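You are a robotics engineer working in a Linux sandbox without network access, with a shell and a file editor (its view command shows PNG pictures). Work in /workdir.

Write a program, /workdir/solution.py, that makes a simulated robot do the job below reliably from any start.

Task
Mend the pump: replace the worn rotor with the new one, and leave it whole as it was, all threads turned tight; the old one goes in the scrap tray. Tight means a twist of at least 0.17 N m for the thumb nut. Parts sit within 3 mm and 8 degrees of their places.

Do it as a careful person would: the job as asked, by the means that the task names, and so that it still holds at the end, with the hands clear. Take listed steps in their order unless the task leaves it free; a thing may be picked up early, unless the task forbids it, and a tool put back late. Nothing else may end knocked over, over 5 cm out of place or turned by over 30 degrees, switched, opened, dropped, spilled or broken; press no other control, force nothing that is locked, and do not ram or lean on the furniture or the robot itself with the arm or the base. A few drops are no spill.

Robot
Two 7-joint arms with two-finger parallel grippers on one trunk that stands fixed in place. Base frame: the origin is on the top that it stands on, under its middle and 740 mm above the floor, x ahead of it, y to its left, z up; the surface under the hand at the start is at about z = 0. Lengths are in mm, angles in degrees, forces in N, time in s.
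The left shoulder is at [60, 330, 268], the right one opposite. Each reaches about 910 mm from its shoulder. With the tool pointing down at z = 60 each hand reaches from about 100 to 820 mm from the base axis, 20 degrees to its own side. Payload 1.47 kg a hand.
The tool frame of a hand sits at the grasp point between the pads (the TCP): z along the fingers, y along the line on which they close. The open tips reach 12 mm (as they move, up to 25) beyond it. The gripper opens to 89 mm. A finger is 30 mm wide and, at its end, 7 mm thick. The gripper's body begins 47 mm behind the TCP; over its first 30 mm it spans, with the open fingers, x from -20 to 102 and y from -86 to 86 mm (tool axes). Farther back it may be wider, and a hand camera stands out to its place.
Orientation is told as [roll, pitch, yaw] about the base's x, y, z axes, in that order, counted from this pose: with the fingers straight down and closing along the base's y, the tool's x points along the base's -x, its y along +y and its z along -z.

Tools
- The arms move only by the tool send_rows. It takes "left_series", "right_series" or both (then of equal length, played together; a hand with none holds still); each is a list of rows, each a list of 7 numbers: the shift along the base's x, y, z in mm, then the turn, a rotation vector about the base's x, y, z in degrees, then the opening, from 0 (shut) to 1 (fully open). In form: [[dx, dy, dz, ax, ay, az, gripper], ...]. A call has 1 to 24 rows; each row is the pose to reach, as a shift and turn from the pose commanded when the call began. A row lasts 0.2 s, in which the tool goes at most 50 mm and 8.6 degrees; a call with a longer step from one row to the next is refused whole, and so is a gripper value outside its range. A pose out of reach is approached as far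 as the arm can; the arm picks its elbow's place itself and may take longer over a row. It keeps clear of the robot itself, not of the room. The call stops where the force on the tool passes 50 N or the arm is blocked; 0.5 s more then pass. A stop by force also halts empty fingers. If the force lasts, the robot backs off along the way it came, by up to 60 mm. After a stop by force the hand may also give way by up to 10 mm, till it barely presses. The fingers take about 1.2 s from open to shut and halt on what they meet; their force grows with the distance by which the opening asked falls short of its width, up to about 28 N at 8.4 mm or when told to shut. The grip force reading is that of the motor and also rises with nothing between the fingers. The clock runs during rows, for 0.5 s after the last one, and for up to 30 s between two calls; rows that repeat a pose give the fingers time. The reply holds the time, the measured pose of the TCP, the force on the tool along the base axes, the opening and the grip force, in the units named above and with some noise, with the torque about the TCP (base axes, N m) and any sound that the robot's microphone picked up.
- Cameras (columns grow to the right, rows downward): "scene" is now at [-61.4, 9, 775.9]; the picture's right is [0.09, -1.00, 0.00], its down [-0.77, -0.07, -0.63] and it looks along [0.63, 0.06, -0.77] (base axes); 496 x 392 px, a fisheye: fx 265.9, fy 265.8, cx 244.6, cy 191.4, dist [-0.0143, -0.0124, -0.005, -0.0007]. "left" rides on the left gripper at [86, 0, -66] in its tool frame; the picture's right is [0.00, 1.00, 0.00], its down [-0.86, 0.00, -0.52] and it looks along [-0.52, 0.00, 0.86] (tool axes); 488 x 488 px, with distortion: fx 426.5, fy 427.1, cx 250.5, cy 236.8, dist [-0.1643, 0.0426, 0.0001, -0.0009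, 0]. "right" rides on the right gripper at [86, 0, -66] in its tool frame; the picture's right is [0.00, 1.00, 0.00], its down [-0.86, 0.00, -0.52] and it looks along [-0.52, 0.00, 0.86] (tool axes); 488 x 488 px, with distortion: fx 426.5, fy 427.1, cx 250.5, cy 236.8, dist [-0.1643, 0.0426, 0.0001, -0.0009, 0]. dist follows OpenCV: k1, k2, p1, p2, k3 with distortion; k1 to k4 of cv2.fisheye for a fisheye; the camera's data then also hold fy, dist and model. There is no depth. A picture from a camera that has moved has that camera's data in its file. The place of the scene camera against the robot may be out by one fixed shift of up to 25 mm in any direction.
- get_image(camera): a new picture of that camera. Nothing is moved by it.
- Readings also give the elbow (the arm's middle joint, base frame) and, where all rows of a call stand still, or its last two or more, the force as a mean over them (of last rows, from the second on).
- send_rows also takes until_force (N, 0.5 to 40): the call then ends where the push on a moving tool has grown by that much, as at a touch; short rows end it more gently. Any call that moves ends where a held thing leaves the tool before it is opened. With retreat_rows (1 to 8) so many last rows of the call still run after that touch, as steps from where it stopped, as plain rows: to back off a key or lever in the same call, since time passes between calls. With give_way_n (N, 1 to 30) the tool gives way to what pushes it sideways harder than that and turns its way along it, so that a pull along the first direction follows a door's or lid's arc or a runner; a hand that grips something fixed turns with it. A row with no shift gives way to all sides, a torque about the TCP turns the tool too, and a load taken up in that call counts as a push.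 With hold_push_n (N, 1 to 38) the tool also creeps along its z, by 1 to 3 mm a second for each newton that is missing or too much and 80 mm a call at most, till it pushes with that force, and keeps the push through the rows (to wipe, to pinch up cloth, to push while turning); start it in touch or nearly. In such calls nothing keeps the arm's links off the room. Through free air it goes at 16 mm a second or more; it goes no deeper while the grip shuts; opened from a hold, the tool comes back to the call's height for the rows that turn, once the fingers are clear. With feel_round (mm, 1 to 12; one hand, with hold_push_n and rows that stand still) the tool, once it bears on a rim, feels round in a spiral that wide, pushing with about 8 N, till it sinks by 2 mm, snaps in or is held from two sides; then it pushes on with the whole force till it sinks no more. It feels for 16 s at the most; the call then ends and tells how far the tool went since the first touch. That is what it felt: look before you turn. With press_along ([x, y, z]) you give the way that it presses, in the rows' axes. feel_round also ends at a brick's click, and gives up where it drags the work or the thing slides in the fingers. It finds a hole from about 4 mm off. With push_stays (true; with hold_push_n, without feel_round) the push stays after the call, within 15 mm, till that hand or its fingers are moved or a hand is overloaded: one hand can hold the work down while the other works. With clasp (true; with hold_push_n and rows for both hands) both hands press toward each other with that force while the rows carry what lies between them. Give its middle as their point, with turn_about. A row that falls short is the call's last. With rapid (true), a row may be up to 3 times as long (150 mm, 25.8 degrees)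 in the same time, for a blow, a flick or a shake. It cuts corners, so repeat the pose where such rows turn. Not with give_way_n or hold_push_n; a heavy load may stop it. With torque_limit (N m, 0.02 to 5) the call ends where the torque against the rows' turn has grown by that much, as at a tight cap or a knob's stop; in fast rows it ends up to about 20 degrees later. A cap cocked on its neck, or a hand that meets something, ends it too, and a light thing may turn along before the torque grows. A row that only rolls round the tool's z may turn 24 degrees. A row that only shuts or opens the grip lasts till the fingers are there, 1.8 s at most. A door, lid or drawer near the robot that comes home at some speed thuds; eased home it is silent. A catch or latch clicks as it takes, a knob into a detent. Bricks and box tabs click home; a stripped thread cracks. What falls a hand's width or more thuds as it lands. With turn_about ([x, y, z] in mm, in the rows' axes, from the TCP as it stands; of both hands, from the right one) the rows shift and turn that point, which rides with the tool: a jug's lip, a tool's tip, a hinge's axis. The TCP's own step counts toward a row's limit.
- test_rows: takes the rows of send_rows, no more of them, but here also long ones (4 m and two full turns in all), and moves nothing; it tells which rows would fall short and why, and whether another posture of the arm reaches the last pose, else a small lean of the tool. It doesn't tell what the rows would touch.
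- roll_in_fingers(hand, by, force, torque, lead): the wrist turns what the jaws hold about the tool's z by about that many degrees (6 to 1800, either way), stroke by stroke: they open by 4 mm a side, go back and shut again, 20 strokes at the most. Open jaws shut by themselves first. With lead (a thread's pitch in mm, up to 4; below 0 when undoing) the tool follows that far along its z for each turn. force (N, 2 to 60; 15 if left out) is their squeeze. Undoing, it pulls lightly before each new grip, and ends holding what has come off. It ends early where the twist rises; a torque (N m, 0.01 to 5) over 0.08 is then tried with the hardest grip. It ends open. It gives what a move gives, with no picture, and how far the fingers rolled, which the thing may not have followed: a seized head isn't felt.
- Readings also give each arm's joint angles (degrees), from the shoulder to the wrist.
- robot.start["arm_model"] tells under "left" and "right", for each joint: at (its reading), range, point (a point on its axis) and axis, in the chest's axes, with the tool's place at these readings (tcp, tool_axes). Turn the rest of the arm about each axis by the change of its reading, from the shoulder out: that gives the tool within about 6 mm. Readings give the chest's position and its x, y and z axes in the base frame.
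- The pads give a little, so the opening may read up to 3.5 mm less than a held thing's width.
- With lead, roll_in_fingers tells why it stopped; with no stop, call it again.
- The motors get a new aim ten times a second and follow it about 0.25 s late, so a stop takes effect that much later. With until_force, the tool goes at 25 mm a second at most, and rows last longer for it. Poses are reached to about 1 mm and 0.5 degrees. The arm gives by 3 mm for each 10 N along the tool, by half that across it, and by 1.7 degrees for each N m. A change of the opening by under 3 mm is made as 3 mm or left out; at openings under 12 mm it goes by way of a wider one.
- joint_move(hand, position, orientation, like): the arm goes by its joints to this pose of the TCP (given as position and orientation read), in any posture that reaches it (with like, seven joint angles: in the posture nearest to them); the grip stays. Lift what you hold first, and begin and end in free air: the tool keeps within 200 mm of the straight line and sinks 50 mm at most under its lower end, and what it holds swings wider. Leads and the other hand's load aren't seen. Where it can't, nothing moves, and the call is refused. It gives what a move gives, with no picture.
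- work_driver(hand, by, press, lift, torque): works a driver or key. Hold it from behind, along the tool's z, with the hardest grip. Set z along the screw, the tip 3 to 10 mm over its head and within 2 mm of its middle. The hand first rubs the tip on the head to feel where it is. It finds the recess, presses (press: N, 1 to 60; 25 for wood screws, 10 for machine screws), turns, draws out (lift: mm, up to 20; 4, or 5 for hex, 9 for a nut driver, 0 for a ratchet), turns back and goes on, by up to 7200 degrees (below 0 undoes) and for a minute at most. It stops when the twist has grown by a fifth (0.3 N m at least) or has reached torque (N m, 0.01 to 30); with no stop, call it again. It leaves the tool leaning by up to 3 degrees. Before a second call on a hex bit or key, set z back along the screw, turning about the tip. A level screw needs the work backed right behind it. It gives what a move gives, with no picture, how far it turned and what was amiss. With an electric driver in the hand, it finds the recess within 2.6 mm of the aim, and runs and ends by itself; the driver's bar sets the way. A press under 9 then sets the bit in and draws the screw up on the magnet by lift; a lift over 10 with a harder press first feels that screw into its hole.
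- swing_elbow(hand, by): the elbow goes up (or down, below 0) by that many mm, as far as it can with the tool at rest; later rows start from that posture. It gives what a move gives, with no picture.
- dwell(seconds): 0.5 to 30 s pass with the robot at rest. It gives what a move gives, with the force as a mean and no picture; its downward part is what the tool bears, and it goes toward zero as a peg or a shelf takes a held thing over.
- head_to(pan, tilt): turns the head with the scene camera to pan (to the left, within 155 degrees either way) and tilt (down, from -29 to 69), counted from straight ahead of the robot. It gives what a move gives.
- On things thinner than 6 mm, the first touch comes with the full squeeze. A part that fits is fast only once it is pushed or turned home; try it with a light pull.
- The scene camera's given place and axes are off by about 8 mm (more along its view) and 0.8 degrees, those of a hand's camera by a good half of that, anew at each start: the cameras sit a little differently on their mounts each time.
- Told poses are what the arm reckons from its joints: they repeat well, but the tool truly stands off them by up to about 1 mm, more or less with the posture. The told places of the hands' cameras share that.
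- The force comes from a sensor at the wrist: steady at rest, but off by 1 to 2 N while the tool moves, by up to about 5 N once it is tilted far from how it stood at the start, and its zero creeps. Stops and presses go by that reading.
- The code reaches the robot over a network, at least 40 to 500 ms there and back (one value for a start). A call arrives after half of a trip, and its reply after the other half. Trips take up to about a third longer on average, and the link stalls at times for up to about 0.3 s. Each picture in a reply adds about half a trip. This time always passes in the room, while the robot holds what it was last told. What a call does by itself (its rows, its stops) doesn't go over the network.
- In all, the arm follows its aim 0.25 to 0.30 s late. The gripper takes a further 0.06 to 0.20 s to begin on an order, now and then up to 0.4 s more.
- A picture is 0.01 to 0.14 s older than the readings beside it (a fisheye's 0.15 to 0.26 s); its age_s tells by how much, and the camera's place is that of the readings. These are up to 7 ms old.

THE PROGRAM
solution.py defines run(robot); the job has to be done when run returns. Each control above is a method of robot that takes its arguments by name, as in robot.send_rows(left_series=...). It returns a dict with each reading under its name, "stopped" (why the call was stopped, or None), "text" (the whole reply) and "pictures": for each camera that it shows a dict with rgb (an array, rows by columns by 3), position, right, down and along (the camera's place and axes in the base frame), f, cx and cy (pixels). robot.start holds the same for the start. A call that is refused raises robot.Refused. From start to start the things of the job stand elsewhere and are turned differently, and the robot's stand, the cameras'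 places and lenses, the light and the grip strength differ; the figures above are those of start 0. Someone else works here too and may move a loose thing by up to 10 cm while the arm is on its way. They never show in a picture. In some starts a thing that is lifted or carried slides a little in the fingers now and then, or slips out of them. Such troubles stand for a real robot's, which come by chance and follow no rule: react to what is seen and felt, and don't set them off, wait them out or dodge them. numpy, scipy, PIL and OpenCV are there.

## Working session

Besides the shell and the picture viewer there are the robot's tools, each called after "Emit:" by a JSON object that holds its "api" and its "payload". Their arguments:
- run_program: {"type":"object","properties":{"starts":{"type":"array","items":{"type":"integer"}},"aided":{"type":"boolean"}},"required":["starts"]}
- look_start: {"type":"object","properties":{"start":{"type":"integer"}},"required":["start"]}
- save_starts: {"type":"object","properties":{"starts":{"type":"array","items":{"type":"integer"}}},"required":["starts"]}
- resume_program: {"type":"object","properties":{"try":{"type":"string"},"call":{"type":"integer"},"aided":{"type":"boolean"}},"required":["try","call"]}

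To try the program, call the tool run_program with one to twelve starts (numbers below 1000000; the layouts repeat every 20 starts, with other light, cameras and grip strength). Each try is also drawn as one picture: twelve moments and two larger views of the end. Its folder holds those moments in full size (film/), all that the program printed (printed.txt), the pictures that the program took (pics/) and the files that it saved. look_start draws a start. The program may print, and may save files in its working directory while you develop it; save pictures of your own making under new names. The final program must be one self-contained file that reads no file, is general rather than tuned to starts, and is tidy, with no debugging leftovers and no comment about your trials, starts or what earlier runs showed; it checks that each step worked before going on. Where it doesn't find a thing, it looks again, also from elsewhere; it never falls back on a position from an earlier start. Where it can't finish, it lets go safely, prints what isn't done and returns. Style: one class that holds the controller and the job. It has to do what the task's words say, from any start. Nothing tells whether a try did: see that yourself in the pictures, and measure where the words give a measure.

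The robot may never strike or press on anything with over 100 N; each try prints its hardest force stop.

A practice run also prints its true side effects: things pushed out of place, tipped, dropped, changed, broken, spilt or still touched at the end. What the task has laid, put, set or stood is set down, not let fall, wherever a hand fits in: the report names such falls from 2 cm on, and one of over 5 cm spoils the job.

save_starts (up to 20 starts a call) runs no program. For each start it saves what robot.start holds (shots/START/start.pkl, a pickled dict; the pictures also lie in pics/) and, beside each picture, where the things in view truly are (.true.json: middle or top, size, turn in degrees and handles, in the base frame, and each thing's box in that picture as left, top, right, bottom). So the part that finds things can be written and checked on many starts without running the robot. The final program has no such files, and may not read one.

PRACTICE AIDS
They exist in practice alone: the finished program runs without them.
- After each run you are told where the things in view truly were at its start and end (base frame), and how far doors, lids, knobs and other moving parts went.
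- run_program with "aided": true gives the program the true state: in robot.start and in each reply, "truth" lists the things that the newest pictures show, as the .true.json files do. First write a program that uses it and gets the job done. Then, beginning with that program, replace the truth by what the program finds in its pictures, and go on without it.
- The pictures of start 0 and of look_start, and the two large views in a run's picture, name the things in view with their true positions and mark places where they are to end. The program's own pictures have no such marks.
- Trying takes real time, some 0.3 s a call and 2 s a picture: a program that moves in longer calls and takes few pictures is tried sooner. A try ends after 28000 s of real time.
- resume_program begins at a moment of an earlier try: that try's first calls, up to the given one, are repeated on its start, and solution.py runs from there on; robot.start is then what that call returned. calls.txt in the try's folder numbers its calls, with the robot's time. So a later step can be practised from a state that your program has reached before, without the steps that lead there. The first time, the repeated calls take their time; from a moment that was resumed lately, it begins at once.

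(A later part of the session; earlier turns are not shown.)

```bash
cd /workdir; sed -n 850,1280p dev/core.py
```

```text
                self.where[name] = self.pose(*place)

    def look(self, name, xy, height=CRUISE, anew=False):
        """A picture of a place, or one more from another side. A nut's twin is masked in it.

        A place close to a shoulder or the post is seen from farther out, facing inward.
        """
        part, square = PARTS[name], self.yaw_of(self.where.get(name, np.eye(4)))
        self.use(self.hand_for(name, xy))
        side, spread, costs = SIDE[self.hand], 120, self.squarely(part)
        close = {turn: abs(turn) / 4 for turn in range(-45, 46, 15)}
        for centre, radius in ((SHOULDER[self.hand], REACH[0] - 20), (np.zeros(2), 140)):
            if norm(xy - centre) < radius:
                outward = self.heading(xy - centre)
                xy = centre + radius * self.pose(yaw=outward)[:2, 0]
                square, spread, costs = outward + side * 135, 45, close
        if anew:
            square, costs = self.aim[self.hand][3] + side * spread, close
        z = part['grip'] if height == CRUISE else height - 60
        self.travel(xy, self.stance(xy, z, self.obstacles(name), square, costs), z=height,
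                    grip=OPEN if height == CRUISE else 1.0, strict=False)
        view = self.take(self.hand)
        for other, pose in self.where.items():
            if other != name and PARTS[other] is part:
                self.blank(view, self.apply(pose, self.solid((14, 2), (14, 20))))
        return view

    def likely_places(self, name):
        """Where to look for a part: where it was, on the pump, and wherever its colour is seen.

        In the scene camera's picture, what has changed since the beginning comes first.
        """
        kind, pump = PARTS[name]['kind'], self.pump['right'][:2, 3]

        def around(xy):
            return self.patches(self.look(name, xy, LOOKOUT), kind, xy - 220, xy + 220)

        if name in self.where:
            yield self.where[name][:2, 3]
            yield from around(self.where[name][:2, 3])
        yield pump
        view = self.survey()
        change = abs(view['colour'] - self.first_view['colour']).max(2)
        changed = cv2.dilate(np.float32(change > 0.2), np.ones((3, 3)))
        for free in (changed, view['free']):
            yield from self.patches(dict(view, free=free), kind, *BENCH)
        for side in ((110, 0), (0, -170), (-130, 0), (0, 170)):
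            yield from around(pump + side)

    def is_on_pump(self, xy):
        return np.all(abs(self.apply(inv(self.pump['right']), np.r_[xy, 0])[:2]) < (50, 76))

    def inspect(self, name, xy):
        """Looks closely for a part at a place: its pose, how well that is borne out, and a view."""
        part, kind = PARTS[name], PARTS[name]['kind']
        if self.is_on_pump(xy) and part is not TRAY:
            views = [self.look(name, xy, 200, anew) for anew in (False, True, True)]
            return *self.examine(views, name, xy, range(62, 87, 6), 72), views[-1]
        for attempt in range(3):
            view = self.look(name, xy)
            places = self.patches(view, kind, xy - 130, xy + 130)
            place = min(places, key=lambda place: norm(place - xy), default=xy)
            radius, step = (24, 3) if part['period'] == 180 else (9, 1.5)
            pose, quality = self.match(view, kind, self.pose(*place), radius, step, part['period'])
            if quality > 0.45 and norm(pose[:2, 3] - xy) > 10 and attempt < 2:
                xy = pose[:2, 3]
            elif quality > 0.75 or part is TRAY or not places or norm(place - xy) > 2 * radius + 25:
                return pose, quality, view
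            else:
                views = [view, *(self.look(name, place, anew=True) for _ in range(2))]
                return *self.examine(views, name, place, [2], 2 * radius), view

    def locate(self, name):
        """Finds a loose part, however it lies, and ends over it."""
        part, tried = PARTS[name], []
        for xy in self.likely_places(name):
            xy = self.pump['right'][:2, 3] if self.is_on_pump(xy) else xy
            looks = sum(norm(xy - other) < 20 for other in tried)
            if looks > (not self.is_on_pump(xy)) or np.any(self.near(self.tall, xy, 10)[:, 2] > 150):
                continue
            tried.append(xy)
            pose, quality, view = self.inspect(name, xy)
            if quality < (0.45 if part is TRAY else 0.56):
                continue
            if part is NUT and self.tilt_of(pose) < 20 and self.shows_hole(view, pose):
                pose = pose @ self.pose(z=NUT['height'], pitch=180)
            if part is COVER and abs(self.wrap(self.yaw_of(pose) - self.yaw_of(self.where[name]))) > 90:
                pose = pose @ self.pose(yaw=180)
            if self.tilt_of(pose) < (3 if part is COVER else 8) and pose[2, 3] < 2:
                pose = self.pose(*self.middle(name, pose)[:2], 0, self.yaw_of(pose))
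            self.where[name] = pose
            return pose
        raise RuntimeError(f'the {name} is not to be found')

    def confirm(self, name, view):
        """The pose of a part that a view has to show about where it was last."""
        pose, quality = self.match(view, PARTS[name]['kind'], self.where[name], 15, 3, 12)
        if quality < 0.3:
            raise RuntimeError(f'the {name} is no longer where it was')
        self.where[name] = pose
        return pose

    # ---------------------------------------------------------------- handling

    def check_hold(self):
        if self.held and self.reading('width') < self.gap - 8:
            name = self.held
            self.let_go(0)
            raise RuntimeError(f'the {name} is not in the fingers')

    def let_go(self, z):
        """Notes that the held part now stands below the hand, at a height."""
        pose = self.measured(self.hand) @ self.hold
        self.where[self.held] = self.pose(*self.middle(self.held, pose)[:2], z, self.yaw_of(pose))
        self.held = None

    def grasp(self, name, pose):
        """Comes down on a part that stands at this pose and takes it."""
        part, xy = PARTS[name], pose[:2, 3]
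        z = pose[2, 3] + part['grip']
        yaw = self.stance(xy, z, self.obstacles(name), self.yaw_of(pose), self.squarely(part))
        self.close_on(name, pose, np.r_[xy, z, yaw, 0, 0], OPEN, part['width'] - 4, part['width'] + 4)

    def close_on(self, name, pose, aim, grip, least, most):
        """Takes a part from an aim. The fingers have to halt between two openings."""
        self.travel(aim[:2], *aim[3:5], grip=grip)
        if not self.lower(aim[2]):
            raise RuntimeError(f'the fingers met something on the way to the {name}')
        self.move(grip=0)
        self.gap = self.reading('width')
        if not least < self.gap < most:
            self.move(grip=grip)
            raise RuntimeError(f'the fingers did not get hold of the {name}')
        self.held, self.hold = name, inv(self.measured(self.hand)) @ pose
        self.hold[1, 3] -= self.apply(self.hold, np.array([0, 0, PARTS[name]['grip'] - 17]))[1]

    def release(self, z):
        self.let_go(z)
        self.move(grip=max(OPEN, (self.gap + 14) / SPAN))

    def lift(self):
        """Draws the held part straight up and off whatever it sits on."""
        name, aim = self.held, self.aim[self.hand]
        z = max(self.headroom([aim])[0], aim[2] + 5)
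        if not self.move(z=z, step=5, until_force=15):
            self.lower(aim[2])
            self.release(self.foot())
            raise RuntimeError(f'the {name} does not come free')

    def foot(self):
        return (self.measured(self.hand) @ self.hold)[2, 3]

    def set_down(self, xy, yaw, pitch=0, floor=0):
        """Stands the held part on a level surface, by touch."""
        z = floor - self.underside(pitch)
        self.travel(xy, yaw, pitch)
        if not self.lower(z + 10) or self.lower(z - 12, 3, 3):
            self.tall = np.vstack([self.tall, np.r_[xy, 30]])
            raise RuntimeError(f'the {self.held} did not come to stand where it should')
        self.release(floor)
        self.go(z=CRUISE)

    def put_aside(self):
        """Sets the held part on a free place, as nearly upright as the hand can lean."""
        xy, yaw = self.free_spot(self.held)
        pitch, _ = self.righting(self.hold[:3, 2])
        if abs(pitch) < 4:
            pitch = 0
        else:
            z = -self.underside(pitch)
            options = self.stances(xy, z, self.obstacles(self.held), pitch=pitch)
            yaw = self.reachable([np.r_[xy, z, yaw, pitch, 0] for yaw, room in options if room > 8])[3]
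        self.set_down(xy, yaw, pitch)

    def is_handy(self, name, pose):
        """Whether a part stands upright on the bench, where the hand can take it to its goal."""
        xy, part, points = pose[:2, 3], PARTS[name], self.obstacles(name)
        _, room = self.stances(xy, part['grip'], points, self.yaw_of(pose), self.squarely(part))[0]
        stands = self.tilt_of(pose) < 1 and pose[2, 3] < 1
        spare = self.spare_reach(self.hand, np.array([xy, self.goal_of(name)])).min()
        return stands and room > 3 and spare > -15

    def is_seated(self, name, pose):
        part, off = PARTS[name], inv(self.pump['right'] @ self.seat_of(name)) @ pose
        rise, lean = (THREAD_Z - NUT_Z, 20) if part is NUT else (0, 4)
        return norm(off[:2, 3]) < 3 and off[2, 3] < rise + part['slack'] and self.tilt_of(off) < lean

    def is_scrapped(self, name, pose):
        return name == 'worn rotor' and np.all(
            abs(self.middle(name, inv(self.where['tray']) @ pose)) < (35, 50, 30))

    def stand_up(self, name):
        """Finds a loose part and, unless it has fallen into its place, sees that it can be taken."""
        for _ in range(6):
            pose = self.locate(name)
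            if self.is_seated(name, pose):
                self.fitted.add(name)
            if name in self.fitted or self.is_scrapped(name, pose) or self.is_handy(name, pose):
                return pose
            aims, opening = self.awkward_grasps(name, pose)
            self.close_on(name, pose, self.reachable(aims), opening / SPAN, opening - 26, opening - 4)
            self.lift()
            self.put_aside()
        raise RuntimeError(f'the {name} cannot be stood up')

    def measure_hold(self):
        """Looks at how the held part lies in the fingers, as it may have slid or turned."""
        part, view = PARTS[self.held], self.take(self.hand)
        seen = view['eye'] @ view['hand']

        def hold(values):
            return self.pose(*values[:3]) @ self.hold @ self.pose(yaw=values[3])

        starts = [(0, 0, -drop, turn) for drop in (0, 2.5)
                  for turn in ((0, -4, 4, -8, 8) if part['period'] else (0,))]
        values, _ = max((self.fit([view], self.shape(part['kind']), lambda v: [seen @ hold(v)],
                                  (1, 0.5, 2, 8), start, (5, 3, 3, 2)) for start in starts),
                        key=lambda item: item[1])
        self.hold = hold(values)

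    def over(self, goal, yaw):
        """Place and yaw (next to the given one) of the hand that puts the held part on a goal."""
        period = PARTS[self.held]['period'] or 1
        yaw = self.wrap(self.yaw_of(goal) - self.yaw_of(self.hold), yaw, period)
        return goal[:3, 3] - self.pose(yaw=yaw)[:3, :3] @ self.hold[:3, 3], yaw

    def insert(self, z):
        """Lowers the held part on to its seat on the pump, whose height is z."""
        name, part = self.held, PARTS[self.held]
        goal = self.pump[self.hand] @ self.seat_of(name)
        goal[2, 3] = z
        costs = {turn: 20 * (part is COVER and turn > 0)
                 for turn in range(0, 360, part['period'] or 15)}
        yaw = self.stance(goal[:2, 3], z + part['grip'], self.obstacles(name),
                          self.yaw_of(goal) - self.yaw_of(self.hold), costs)
        for radius in (1, 1.5, 2):
            tcp, yaw = self.over(goal, yaw)
            self.travel(tcp[:2], yaw)
            above = self.aim[self.hand][2]
            self.measure_hold()
            tcp, yaw = self.over(goal, yaw)
            ring = [radius * self.pose(yaw=180 + turn)[:2, 0] for turn in (0, 60, -60, 120, -120, 180)]
            for offset in (0, *ring):
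                self.go(tcp[:2] + offset, min(self.aim[self.hand][2] + 3, above), yaw)
                self.lower(tcp[2] - 6, step=3)
                if self.foot() < z + part['slack']:
                    self.release(z)
                    self.fitted.add(name)
                    return
        raise RuntimeError(f'the {name} does not go on to its seat')

    # ----------------------------------------------------------------- threads

    def stroke_ends(self, xy):
        """The two yaws between which the wrist works a nut: clockwise end, other end."""
        middle = self.bearing(xy) + SIDE[self.hand] * 180
        return middle - STROKE / 2, middle + STROKE / 2

    def is_caught(self):
        """Whether the gripped nut resists a light pull."""
        z = self.aim[self.hand][2]
        caught = not self.move(z=z + 3.5, step=1.5, until_force=5)
        if caught:
            self.move(z=z)
        return caught

    def approach_nut(self, xy, yaw, z):
        self.travel(xy, self.stance(xy, z, self.obstacles()), grip=LOOSE)
        self.move(yaw=yaw)
        self.take(self.hand)
        if not self.lower(z):
            raise RuntimeError('the fingers met something on the way to the nut')

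    def unscrew(self, name):
        seat = self.pump[self.hand] @ self.seat_of(name)
        xy, z = seat[:2, 3], NUT_Z + NUT['grip']
        first, last = self.stroke_ends(xy)
        self.approach_nut(xy, first, z)
        for stroke in range(16):
            z = min(z + THREAD_PITCH * STROKE / 360, THREAD_Z + NUT['grip'] + 0.5)
            self.move(z=z, yaw=last, grip=0)
            if self.reading('width') < NUT['width'] - 5:
                raise RuntimeError(f'the {name} is not in the fingers')
            if z > THREAD_Z + NUT['grip'] and not self.is_caught():
                self.held, self.hold, self.gap = name, self.pose(z=-NUT['grip']), NUT['width']
                return
            self.move(xy, yaw=first, grip=LOOSE)
        raise RuntimeError(f'the {name} does not come off')

    def screw_on(self, name):
        """Runs a nut that sits on its stud down the thread, and tightens it."""
        xy = (self.pump[self.hand] @ self.seat_of(name))[:2, 3]
        z = THREAD_Z + NUT['grip']
        last, first = self.stroke_ends(xy)
        if norm(self.aim[self.hand][:3] - [*xy, z]) > 6:
            self.approach_nut(xy, first, z)
        for stroke in range(16):
            self.move(xy, z, first, grip=LOOSE)
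            z = max(z - THREAD_PITCH * STROKE / 360, NUT_Z + NUT['grip'])
            ran = self.move(z=z, yaw=last, grip=0, torque_limit=0.12)
            if self.reading('width') < NUT['width'] - 5:
                self.fitted.discard(name)
                raise RuntimeError(f'the {name} is not on its stud')
            if not ran and self.tighten(xy, first):
                if self.gap_under(name) < NUT['slack']:
                    return
                self.remove(name)
                raise RuntimeError(f'the {name} binds before it is down')
        raise RuntimeError(f'the {name} does not come tight')

    def gap_under(self, name):
        """How far the camera clearly sees a nut on its stud stand above its seat."""
        view, seat = self.take(self.hand), self.pump[self.hand] @ self.seat_of(name)
        values, quality = self.fit(
            [view], self.shape('nut'), lambda v: [view['eye'] @ seat @ self.pose(*v)],
            (0.3, 0.3, 5), (0, 0, 2), (12, 8, 5, 3, 2))
        return values[2] if quality > 0.7 else 0

    def tighten(self, xy, yaw):
        """Turns a nut on in small steps. True once it has borne the full twist thrice."""
        self.move(xy, yaw=yaw, grip=LOOSE)
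        rest, twists = self.reading('moment')[2], []
        self.move(xy, grip=0)
        while len(twists) < 9 and np.sum(np.greater(twists, TIGHT)) < 3:
            self.move(yaw=self.aim[self.hand][3] - 8, turn=4)
            twists.append(self.reading('moment')[2] - rest)
        self.move(grip=LOOSE)
        return np.sum(np.greater(twists, TIGHT)) >= 3

    # --------------------------------------------------------------------- job

    def remove(self, name):
        """Takes a part off the pump and lifts it clear."""
        self.use(self.hand_for(name, self.pump['right'][:2, 3]))
        if PARTS[name] is NUT:
            self.unscrew(name)
        else:
            self.grasp(name, self.pump[self.hand] @ self.seat_of(name))
        self.fitted.discard(name)
        self.lift()

    def take_off(self, name):
        """Stands a nut or the cover on the bench."""
        if name not in self.fitted:
            self.stand_up(name)
        if name in self.fitted:
            self.remove(name)
            self.put_aside()

    def scrap(self, name):
        """Stands the worn rotor in the tray."""
        xy = self.locate('tray')[:2, 3]
        if name not in self.fitted and self.is_scrapped(name, self.stand_up(name)):
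            return
        if name in self.fitted:
            self.remove(name)
        else:
            self.grasp(name, self.where[name])
        yaw = self.stance(xy, TRAY_FLOOR + ROTOR['grip'], self.obstacles(name, 'tray'))
        self.travel(xy, yaw)
        self.set_down(self.confirm('tray', self.take(self.hand))[:2, 3], yaw, floor=TRAY_FLOOR)
        view = self.take(self.hand)
        self.confirm('tray', view)
        if not self.is_scrapped(name, self.confirm(name, view)):
            raise RuntimeError(f'the {name} stands beside the tray')

    def put_on(self, name):
        """Fits a part to the pump; a nut is also screwed tight."""
        if name not in self.fitted:
            self.stand_up(name)
        if name not in self.fitted:
            self.grasp(name, self.where[name])
            self.measure_hold()
            self.insert(THREAD_Z if PARTS[name] is NUT else self.seat_of(name)[2, 3])
        if PARTS[name] is NUT:
            self.screw_on(name)
        self.go(z=max(CRUISE, self.aim[self.hand][2]))

    def free_hand(self):
        """After a mishap: stands what is held on the bench and lifts the hand clear."""
        if self.held:
            self.put_aside()
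        if self.hand:
            self.move(grip=max(OPEN, self.grip[self.hand]))
            if not self.move(z=max(CRUISE, self.aim[self.hand][2])):
                self.park(self.hand)

    def withdraw(self):
        """Lets go of what is held and parks the hand."""
        try:
            self.free_hand()
        except Exception:
            if self.held:
                self.lower(0)
                self.release(self.foot())
        if self.hand:
            self.park(self.hand)

    def run(self):
        steps = [('find the pump and the parts', self.prepare),
                 ('take the right nut off', self.take_off, 'right nut'),
                 ('take the left nut off', self.take_off, 'left nut'),
                 ('take the cover off', self.take_off, 'cover'),
                 ('put the worn rotor in the tray', self.scrap, 'worn rotor'),
                 ('put the new rotor in', self.put_on, 'new rotor'),
                 ('put the cover on', self.put_on, 'cover'),
                 ('screw the right nut on', self.put_on, 'right nut'),
                 ('screw the left nut on', self.put_on, 'left nut')]
        failures = 0
        while steps and failures < 7 and self.calls < CALL_BUDGET:
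            text, step, *arguments = steps[0]
            try:
                if failures:
                    self.free_hand()
                step(*arguments)
                steps, failures = steps[1:], 0
            except Exception as trouble:
                print(f'Could not {text}: {trouble}.')
                failures += 1
        self.withdraw()
        print('Not done: ' + ', '.join(step[0] for step in steps) if steps else 'The pump is mended.')


def run(robot):
    PumpRepair(robot).run()
```

```bash
cd /workdir; cat dev/build.sh dev/hook.py dev/lg.sh; ls runs | tail -30
```

```text
#!/bin/bash
cd /workdir
{ cat dev/core.py; echo; echo "TRACE='take_off scrap put_on locate inspect stand_up close_on set_down insert unscrew screw_on tighten free_hand survey park'.split()"; cat dev/hook.py; for f in "$@"; do cat $f; done; } > solution.py
python3 -c "import solution"


# ======================= development only =======================
import time as _time, pickle as _pickle, traceback as _tb
np.set_printoptions(suppress=True, linewidth=200, precision=2)
def _f(v, n=1): return '[' + ' '.join(('%.' + str(n) + 'f') % x for x in np.ravel(v)) + ']'
def _p(T):
    return 'None' if T is None else _f([*T[:3, 3], *Rotation.from_matrix(T[:3, :3]).as_euler('xyz', degrees=True)[::-1]])
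class Dev(PumpRepair):
    WALL = 1400; MAXCALLS = 600; LOUD = False; TELL = False
    def __init__(s, robot):
        s.t0 = _time.time(); s.pics = []; s.states = {}; s.truth = None; s.log = open('log.txt', 'w')
        super().__init__(robot)
    def say(s, *a, top=False):
        print('%4d %6.1f' % (s.calls, s.state['time_s']), *a, file=s.log, flush=True)
        if top: print('%4d %6.1f' % (s.calls, s.state['time_s']), *a)
    def call(s, control, **kw):
        if _time.time() - s.t0 > s.WALL or s.calls > s.MAXCALLS: raise KeyboardInterrupt('watchdog')
        r = super().call(control, **kw)
        if control == 'get_image':
            c = kw['camera']; p = dict(r['pictures'][c]); p['png'] = cv2.imencode('.png', p.pop('rgb')[:, :, ::-1])[1]
            if c != 'scene': p.update(tcp=s.state[c + '_position'], ori=s.state[c + '_orientation'], width=s.state[c + '_width'])
            p.update(cam=c, truth=r.get('truth'), mount=s.mount[c], pump=dict(s.pump), fitted=set(s.fitted), held=s.held, hold=s.hold, where=dict(s.where), call=s.calls, lens=dict(s.lens))
            s.pics.append(p); s.truth = r.get('truth')
            s.say('PIC', len(s.pics) - 1, c, '; '.join('%s %s y%.0f t%.0f' % (x['name'], _f([*x['centre'][:2], x['foot_top_z'][0]], 0), x['yaw'], x['tilt']) for x in (s.truth or []) if 'centre' in x and x['name'] != 'leaflet'))
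        elif control == 'test_rows':
            s.say('test_rows', _f(list(kw.values())[0][-1], 0), r['text'][:150].replace('\n', ' '))
        else:
            h = s.hand or 'right'; S = s.state
            extra = [l for l in r['text'].split('\n') if l and not l.startswith(('left_', 'right_', 'left joints', 'right joints', 'chest', 'head', 'time_s', 'stops so far'))]
            s.say(control, h[0], {k: v for k, v in kw.items() if 'series' not in k and k not in ('hand', 'like', 'position', 'orientation')} or '', 'p', _f(S[h + '_position'] + s.bias[h]), 'o', _f(S[h + '_orientation']), 'F', _f(S[h + '_contact_force']), 'M', _f(S[h + '_moment'], 2), 'w', S[h + '_width'], 'g', S[h + '_gripper_force'], 'j', _f(S[h + '_joint angles'], 0), ' | '.join(x[:200] for x in extra).replace("the force on the tool changed by as much as was asked; the commanded pose now lies on the row's line, as far along as the tool got", 'TOUCH'))
            odd = [x for x in extra if 'as much as was asked' not in x and 'torque grew' not in x]
            if odd and control != 'dwell': s.say('  !!', control, ' | '.join(odd).replace('; the commanded pose is now the measured one', '')[:200], top=s.LOUD)
        return r
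    def match(s, view, kind, *a, **k):
        P, q = super().match(view, kind, *a, **k); s.say('   match', kind, _p(P), 'q %.2f' % q); return P, q
    def examine(s, views, name, *a, **k):
        t = _time.process_time(); P, q = super().examine(views, name, *a, **k); s.say('   examine', name, _p(P), 'tilt %.0f q %.2f (%.0f s)' % (s.tilt_of(P), q, _time.process_time() - t), top=s.TELL); return P, q
    def gap_under(s, name):
        g = super().gap_under(name); s.say('GAP', name, '%.2f q %.2f' % (g, s.lastq)); return g
    def fit(s, *a, **k):
        v, q = super().fit(*a, **k); s.lastq = q; return v, q
    def confirm(s, name, view):
        s.say('>> confirm', name); return super().confirm(name, view)
    def calibrate(s, hand):
        super().calibrate(hand); s.say('CAL', hand, 'mount', _p(s.mount[hand]), 'pump', _p(s.pump[hand]), 'lens', _f(s.lens[hand][:3,3],2), 'q %.2f' % s.lastq)
    def measure_hold(s):
        old = s.hold; super().measure_hold(); s.say('HOLD', s.held, _p(old), '->', _p(s.hold), 'world', _p(s.measured(s.hand) @ s.hold))
    def run(s):
        try: super().run()
        except BaseException: print('CRASH', _tb.format_exc()[-400:]); s.say(_tb.format_exc())
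        s.say('END wall %.0f' % (_time.time() - s.t0), top=True)
        _pickle.dump(s.pics, open('pics.pkl', 'wb')); _pickle.dump(s.states, open('states.pkl', 'wb'))
def _trace(name):
    def f(s, *a, **k):
        if name in ('take_off', 'scrap', 'put_on', 'free_hand', 'locate', 'insert', 'screw_on'): s.states[s.calls, name] = _pickle.dumps({k: v for k, v in vars(s).items() if k not in ('robot', 'state', 'log', 'pics', 'states', 't0', 'truth')})
        s.say('>>', name, *[_p(x) if getattr(x, 'shape', 0) == (4, 4) else '%.2f' % x if isinstance(x, float) else x for x in a]); return getattr(PumpRepair, name)(s, *a, **k)
    setattr(Dev, name, f)
for _n in TRACE: 
    if hasattr(PumpRepair, _n): _trace(_n)
def run(robot):
    Dev(robot).run()
#!/bin/bash
# lg.sh run from to
awk -v a=$2 -v b=$3 '$1>=a && $1<=b' /workdir/runs/$1/log.txt | grep -v '  !! ' | sed -e 's/ j \[[^]]*\]//; s/; scrap tray[^;]*//; s/ M \[[^]]*\]//; s/send_rows //; s/until_force/uf/; s/; the commanded pose.*//; s/stopped in row/row/; s/(right hand)://; s/(left hand)://' | cut -c1-${4:-190}
019_start64
019_start65
019_start66
019_start67
019_start68
019_start69
019_start70
019_start71
020_start64
021_start60
021_start61
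021_start62
021_start64
021_start65
021_start69
021_start70
021_start71
022_start64
022_start67
022_start72
022_start73
022_start74
022_start75
022_start76
022_start77
022_start78
022_start79
022_start81
022_start83
023_start76
```

```bash
cd /workdir; bash dev/build.sh; tail -5 solution.py
```

```text
    setattr(Dev, name, f)
for _n in TRACE: 
    if hasattr(PumpRepair, _n): _trace(_n)
def run(robot):
    Dev(robot).run()
```

Emit:
{"api": "run_program", "payload": {"starts": [76,80,82,84,85,86,87,88,89,90,91,92], "aided": true}}

```text
start 76: the program ran to its end; ended at 614 s after 228 calls; force stops 0; side effects: none; picture: runs/024_start76/film.png
truly, at the start (base frame, mm): new rotor middle [295.0, -218.0, 18.0], turned -52.0 degrees; pump cover middle [360.0, 0.0, 87.0], turned -90.0 degrees; thumb nut middle [360.0, 52.0, 89.0], turned -90.0 degrees; thumb nut middle [360.0, -52.0, 89.0], turned -90.0 degrees; worn rotor middle [360.0, 0.0, 74.0], turned -90.0 degrees; scrap tray top [340.0, 250.0, 4.0], turned -90.0 degrees; scrap tray middle [340.0, 250.0, 14.0], turned -90.0 degrees; leaflet middle [661.0, 13.0, 133.0], turned -99.0 degrees
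truly, at the end (base frame, mm): new rotor middle [360.0, 0.0, 74.0], turned 0.0 degrees; pump cover middle [360.0, 0.0, 87.0], turned -90.0 degrees; thumb nut middle [360.0, 52.0, 88.0], turned 69.0 degrees; thumb nut middle [360.0, -52.0, 88.0], turned 68.0 degrees; worn rotor middle [340.0, 250.0, 22.0], turned -45.0 degrees; scrap tray top [340.0, 250.0, 4.0], turned -90.0 degrees; scrap tray middle [340.0, 250.0, 14.0], turned -90.0 degrees
The pump is mended.
 228  613.8 END wall 982

start 80: the program ran to its end; ended at 624 s after 228 calls; force stops 0; side effects: none; picture: runs/024_start80/film.png
truly, at the start (base frame, mm): new rotor middle [305.0, -200.0, 18.0], turned 78.0 degrees; pump cover middle [310.0, 0.0, 87.0], turned -90.0 degrees; thumb nut middle [310.0, 52.0, 89.0], turned -90.0 degrees; thumb nut middle [310.0, -52.0, 89.0], turned -90.0 degrees; worn rotor middle [310.0, 0.0, 74.0], turned -90.0 degrees; scrap tray top [290.0, 250.0, 4.0], turned -90.0 degrees; leaflet middle [530.0, 28.0, 133.0], turned -95.0 degrees; scrap tray middle [290.0, 250.0, 14.0], turned -90.0 degrees
truly, at the end (base frame, mm): new rotor middle [310.0, 0.0, 74.0], turned 90.0 degrees; pump cover middle [311.0, 0.0, 87.0], turned -90.0 degrees; thumb nut middle [310.0, 52.0, 88.0], turned 70.0 degrees; thumb nut middle [310.0, -52.0, 88.0], turned 83.0 degrees; worn rotor middle [288.0, 250.0, 22.0], turned -60.0 degrees; scrap tray top [290.0, 250.0, 4.0], turned -90.0 degrees; scrap tray middle [290.0, 250.0, 14.0], turned -90.0 degrees
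The pump is mended.
 228  624.0 END wall 1001

start 82: the program ran to its end; ended at 924 s after 421 calls; force stops 0; side effects: dp nut0 is still touched; picture: runs/024_start82/film.png
truly, at the start (base frame, mm): new rotor middle [251.0, -218.0, 18.0], turned -53.0 degrees; pump cover middle [310.0, -50.0, 87.0], turned -90.0 degrees; thumb nut middle [310.0, 2.0, 89.0], turned -90.0 degrees; thumb nut middle [310.0, -102.0, 89.0], turned -90.0 degrees; worn rotor middle [310.0, -50.0, 74.0], turned -90.0 degrees; scrap tray top [290.0, 200.0, 4.0], turned -90.0 degrees; leaflet middle [571.0, 6.0, 133.0], turned -94.0 degrees; scrap tray middle [290.0, 200.0, 14.0], turned -90.0 degrees
truly, at the end (base frame, mm): new rotor middle [310.0, -50.0, 74.0], turned 0.0 degrees; pump cover middle [310.0, -51.0, 87.0], turned -90.0 degrees; thumb nut middle [310.0, 2.0, 92.0], turned -102.0 degrees; thumb nut middle [310.0, -102.0, 88.0], turned -58.0 degrees; worn rotor middle [290.0, 200.0, 22.0], turned -60.0 degrees; scrap tray top [290.0, 200.0, 4.0], turned -90.0 degrees; scrap tray middle [290.0, 200.0, 14.0], turned -90.0 degrees; leaflet middle [571.0, 6.0, 133.0], turned -94.0 degrees
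Could not screw the right nut on: the fingers did not get hold of the right nut.
Could not screw the right nut on: the right nut is not to be found.
Could not screw the right nut on: the right nut is not to be found.
CRASH ~~~^^^^^^^^^^^^^^^^^^^
  File "solution.py", line 482, in follow
    reply = self.call('send_rows', **{hand + '_series': rows}, **limit)
  File "solution.py", line 1294, in call
    if _time.time() - s.t0 > s.WALL or s.calls > s.MAXCALLS: raise KeyboardInterrupt('watchdog')
                                                             ^^^^^^^^^^^^^^^^^^^^^^^^^^^^^^^^^^^
KeyboardInterrupt: watchdog

 421  924.0 END wall 1401

start 84: the program ran to its end; ended at 605 s after 226 calls; force stops 0; side effects: none; picture: runs/024_start84/film.png
truly, at the start (base frame, mm): new rotor middle [250.0, -258.0, 18.0], turned 114.0 degrees; pump cover middle [360.0, -50.0, 87.0], turned -90.0 degrees; thumb nut middle [360.0, 2.0, 89.0], turned -90.0 degrees; thumb nut middle [360.0, -102.0, 89.0], turned -90.0 degrees; worn rotor middle [360.0, -50.0, 74.0], turned -90.0 degrees; scrap tray top [340.0, 200.0, 4.0], turned -90.0 degrees; scrap tray middle [340.0, 200.0, 14.0], turned -90.0 degrees; leaflet middle [689.0, -138.0, 133.0], turned -100.0 degrees
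truly, at the end (base frame, mm): new rotor middle [360.0, -50.0, 74.0], turned -180.0 degrees; pump cover middle [361.0, -49.0, 87.0], turned -90.0 degrees; thumb nut middle [360.0, 2.0, 88.0], turned 99.0 degrees; thumb nut middle [360.0, -102.0, 88.0], turned 72.0 degrees; worn rotor middle [340.0, 201.0, 22.0], turned -60.0 degrees; scrap tray top [340.0, 200.0, 4.0], turned -90.0 degrees; scrap tray middle [340.0, 200.0, 14.0], turned -90.0 degrees
The pump is mended.
 226  604.8 END wall 974

start 85: the program ran to its end; ended at 567 s after 227 calls; force stops 0; side effects: none; picture: runs/024_start85/film.png
truly, at the start (base frame, mm): new rotor middle [136.0, -43.0, 18.0], turned 12.0 degrees; pump cover middle [310.0, -50.0, 87.0], turned -90.0 degrees; thumb nut middle [310.0, 2.0, 89.0], turned -90.0 degrees; thumb nut middle [310.0, -102.0, 89.0], turned -90.0 degrees; worn rotor middle [310.0, -50.0, 74.0], turned -90.0 degrees; scrap tray top [290.0, 200.0, 4.0], turned -90.0 degrees; leaflet middle [531.0, 35.0, 133.0], turned -85.0 degrees; scrap tray middle [290.0, 200.0, 14.0], turned -90.0 degrees
truly, at the end (base frame, mm): new rotor middle [310.0, -50.0, 74.0], turned 180.0 degrees; pump cover middle [311.0, -50.0, 87.0], turned -90.0 degrees; thumb nut middle [310.0, 2.0, 88.0], turned 63.0 degrees; thumb nut middle [310.0, -102.0, 88.0], turned 77.0 degrees; worn rotor middle [289.0, 200.0, 22.0], turned -60.0 degrees; scrap tray top [290.0, 200.0, 4.0], turned -90.0 degrees; scrap tray middle [290.0, 200.0, 14.0], turned -90.0 degrees
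The pump is mended.
 227  566.5 END wall 945

start 86: the program ran to its end; ended at 604 s after 227 calls; force stops 0; side effects: none; picture: runs/024_start86/film.png
truly, at the start (base frame, mm): new rotor middle [450.0, -273.0, 18.0], turned 152.0 degrees; pump cover middle [310.0, -50.0, 87.0], turned -90.0 degrees; thumb nut middle [310.0, 2.0, 89.0], turned -90.0 degrees; thumb nut middle [310.0, -102.0, 89.0], turned -90.0 degrees; worn rotor middle [310.0, -50.0, 74.0], turned -90.0 degrees; scrap tray top [290.0, 200.0, 4.0], turned -90.0 degrees; leaflet middle [605.0, 77.0, 133.0], turned -78.0 degrees; scrap tray middle [290.0, 200.0, 14.0], turned -90.0 degrees
truly, at the end (base frame, mm): new rotor middle [310.0, -50.0, 74.0], turned 180.0 degrees; pump cover middle [311.0, -50.0, 87.0], turned -90.0 degrees; thumb nut middle [310.0, 2.0, 88.0], turned 93.0 degrees; thumb nut middle [310.0, -102.0, 88.0], turned 75.0 degrees; worn rotor middle [290.0, 199.0, 22.0], turned -60.0 degrees; scrap tray top [290.0, 200.0, 4.0], turned -90.0 degrees; scrap tray middle [290.0, 200.0, 14.0], turned -90.0 degrees
The pump is mended.
 227  604.1 END wall 967

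start 87: the program ran to its end; ended at 656 s after 226 calls; force stops 0; side effects: none; picture: runs/024_start87/film.png
truly, at the start (base frame, mm): new rotor middle [279.0, -41.0, 18.0], turned -51.0 degrees; pump cover middle [360.0, 100.0, 87.0], turned -90.0 degrees; thumb nut middle [360.0, 152.0, 89.0], turned -90.0 degrees; thumb nut middle [360.0, 48.0, 89.0], turned -90.0 degrees; worn rotor middle [360.0, 100.0, 74.0], turned -90.0 degrees; scrap tray top [340.0, 350.0, 4.0], turned -90.0 degrees; scrap tray middle [340.0, 350.0, 14.0], turned -90.0 degrees; leaflet middle [658.0, 210.0, 133.0], turned -99.0 degrees; glove box middle [730.0, 630.0, 35.0], turned -84.0 degrees
truly, at the end (base frame, mm): new rotor middle [360.0, 100.0, 74.0], turned 0.0 degrees; pump cover middle [360.0, 100.0, 87.0], turned -90.0 degrees; thumb nut middle [360.0, 152.0, 88.0], turned 73.0 degrees; thumb nut middle [360.0, 48.0, 88.0], turned 86.0 degrees; worn rotor middle [340.0, 350.0, 22.0], turned -29.0 degrees; scrap tray top [340.0, 350.0, 4.0], turned -90.0 degrees; scrap tray middle [340.0, 350.0, 14.0], turned -90.0 degrees
The pump is mended.
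 226  655.7 END wall 1117

start 88: the program ran to its end; ended at 704 s after 265 calls; force stops 0; side effects: none; picture: runs/024_start88/film.png
truly, at the start (base frame, mm): new rotor middle [371.0, -171.0, 18.0], turned 62.0 degrees; pump cover middle [310.0, 0.0, 87.0], turned -90.0 degrees; thumb nut middle [310.0, 52.0, 89.0], turned -90.0 degrees; thumb nut middle [310.0, -52.0, 89.0], turned -90.0 degrees; worn rotor middle [310.0, 0.0, 74.0], turned -90.0 degrees; scrap tray top [290.0, 250.0, 4.0], turned -90.0 degrees; leaflet middle [575.0, -89.0, 133.0], turned -102.0 degrees; scrap tray middle [290.0, 250.0, 14.0], turned -90.0 degrees
truly, at the end (base frame, mm): new rotor middle [310.0, 0.0, 74.0], turned 180.0 degrees; pump cover middle [311.0, 0.0, 87.0], turned -90.0 degrees; thumb nut middle [310.0, 52.0, 88.0], turned 76.0 degrees; thumb nut middle [310.0, -52.0, 88.0], turned 79.0 degrees; worn rotor middle [290.0, 250.0, 22.0], turned -60.0 degrees; scrap tray top [290.0, 250.0, 4.0], turned -90.0 degrees; scrap tray middle [290.0, 250.0, 14.0], turned -90.0 degrees
Could not put the cover on: the cover is not in the fingers.
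The pump is mended.
 265  704.2 END wall 1241

start 89: the program ran to its end; ended at 563 s after 226 calls; force stops 0; side effects: none; picture: runs/024_start89/film.png
truly, at the start (base frame, mm): new rotor middle [202.0, -65.0, 18.0], turned -114.0 degrees; pump cover middle [310.0, -50.0, 87.0], turned -90.0 degrees; thumb nut middle [310.0, 2.0, 89.0], turned -90.0 degrees; thumb nut middle [310.0, -102.0, 89.0], turned -90.0 degrees; worn rotor middle [310.0, -50.0, 74.0], turned -90.0 degrees; scrap tray top [290.0, 200.0, 4.0], turned -90.0 degrees; scrap tray middle [290.0, 200.0, 14.0], turned -90.0 degrees; leaflet middle [657.0, -104.0, 133.0], turned -90.0 degrees
truly, at the end (base frame, mm): new rotor middle [310.0, -50.0, 74.0], turned -90.0 degrees; pump cover middle [311.0, -49.0, 87.0], turned -90.0 degrees; thumb nut middle [310.0, 2.0, 88.0], turned 74.0 degrees; thumb nut middle [310.0, -102.0, 88.0], turned 72.0 degrees; worn rotor middle [290.0, 200.0, 22.0], turned -60.0 degrees; scrap tray top [290.0, 200.0, 4.0], turned -90.0 degrees; scrap tray middle [290.0, 200.0, 14.0], turned -90.0 degrees
The pump is mended.
 226  563.2 END wall 1001

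start 90: the program ran to its end; ended at 606 s after 232 calls; force stops 0; side effects: none; picture: runs/024_start90/film.png
truly, at the start (base frame, mm): new rotor middle [234.0, -233.0, 18.0], turned -89.0 degrees; pump cover middle [360.0, 0.0, 87.0], turned -90.0 degrees; thumb nut middle [360.0, 52.0, 89.0], turned -90.0 degrees; thumb nut middle [360.0, -52.0, 89.0], turned -90.0 degrees; worn rotor middle [360.0, 0.0, 74.0], turned -90.0 degrees; scrap tray top [340.0, 250.0, 4.0], turned -90.0 degrees; scrap tray middle [340.0, 250.0, 14.0], turned -90.0 degrees; leaflet middle [696.0, -125.0, 133.0], turned -90.0 degrees
truly, at the end (base frame, mm): new rotor middle [360.0, 0.0, 74.0], turned 0.0 degrees; pump cover middle [360.0, 0.0, 87.0], turned -90.0 degrees; thumb nut middle [360.0, 52.0, 88.0], turned 72.0 degrees; thumb nut middle [360.0, -52.0, 88.0], turned 83.0 degrees; worn rotor middle [341.0, 250.0, 22.0], turned -45.0 degrees; scrap tray top [340.0, 250.0, 4.0], turned -90.0 degrees; scrap tray middle [340.0, 250.0, 14.0], turned -90.0 degrees
Could not put the cover on: the fingers did not get hold of the cover.
The pump is mended.
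 232  606.0 END wall 1051

start 91: the program ran to its end; ended at 571 s after 234 calls; force stops 0; side effects: none; picture: runs/024_start91/film.png
truly, at the start (base frame, mm): new rotor middle [233.0, -246.0, 18.0], turned 113.0 degrees; pump cover middle [310.0, 0.0, 87.0], turned -90.0 degrees; thumb nut middle [310.0, 52.0, 89.0], turned -90.0 degrees; thumb nut middle [310.0, -52.0, 89.0], turned -90.0 degrees; worn rotor middle [310.0, 0.0, 74.0], turned -90.0 degrees; scrap tray top [290.0, 250.0, 4.0], turned -90.0 degrees; leaflet middle [554.0, -85.0, 133.0], turned -74.0 degrees; scrap tray middle [290.0, 250.0, 14.0], turned -90.0 degrees
truly, at the end (base frame, mm): new rotor middle [310.0, 0.0, 74.0], turned 180.0 degrees; pump cover middle [309.0, 0.0, 87.0], turned -90.0 degrees; thumb nut middle [310.0, 52.0, 88.0], turned 76.0 degrees; thumb nut middle [310.0, -52.0, 88.0], turned 86.0 degrees; worn rotor middle [289.0, 250.0, 22.0], turned -60.0 degrees; scrap tray top [290.0, 250.0, 4.0], turned -90.0 degrees; scrap tray middle [290.0, 250.0, 14.0], turned -90.0 degrees
Could not put the cover on: the fingers did not get hold of the cover.
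The pump is mended.
 234  570.9 END wall 922

start 92: the program ran to its end; ended at 596 s after 235 calls; force stops 0; side effects: none; picture: runs/024_start92/film.png
truly, at the start (base frame, mm): new rotor middle [177.0, -46.0, 18.0], turned -106.0 degrees; pump cover middle [310.0, 0.0, 87.0], turned -90.0 degrees; thumb nut middle [310.0, 52.0, 89.0], turned -90.0 degrees; thumb nut middle [310.0, -52.0, 89.0], turned -90.0 degrees; worn rotor middle [310.0, 0.0, 74.0], turned -90.0 degrees; scrap tray top [290.0, 250.0, 4.0], turned -90.0 degrees; scrap tray middle [290.0, 250.0, 14.0], turned -90.0 degrees; leaflet middle [650.0, 92.0, 133.0], turned -91.0 degrees
truly, at the end (base frame, mm): new rotor middle [310.0, 0.0, 74.0], turned 90.0 degrees; pump cover middle [311.0, 0.0, 87.0], turned -90.0 degrees; thumb nut middle [310.0, 52.0, 88.0], turned 71.0 degrees; thumb nut middle [310.0, -52.0, 88.0], turned 93.0 degrees; worn rotor middle [290.0, 250.0, 22.0], turned -60.0 degrees; scrap tray top [290.0, 250.0, 4.0], turned -90.0 degrees; scrap tray middle [290.0, 250.0, 14.0], turned -90.0 degrees
Could not put the new rotor in: the fingers did not get hold of the new rotor.
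The pump is mended.
 235  595.7 END wall 971
```

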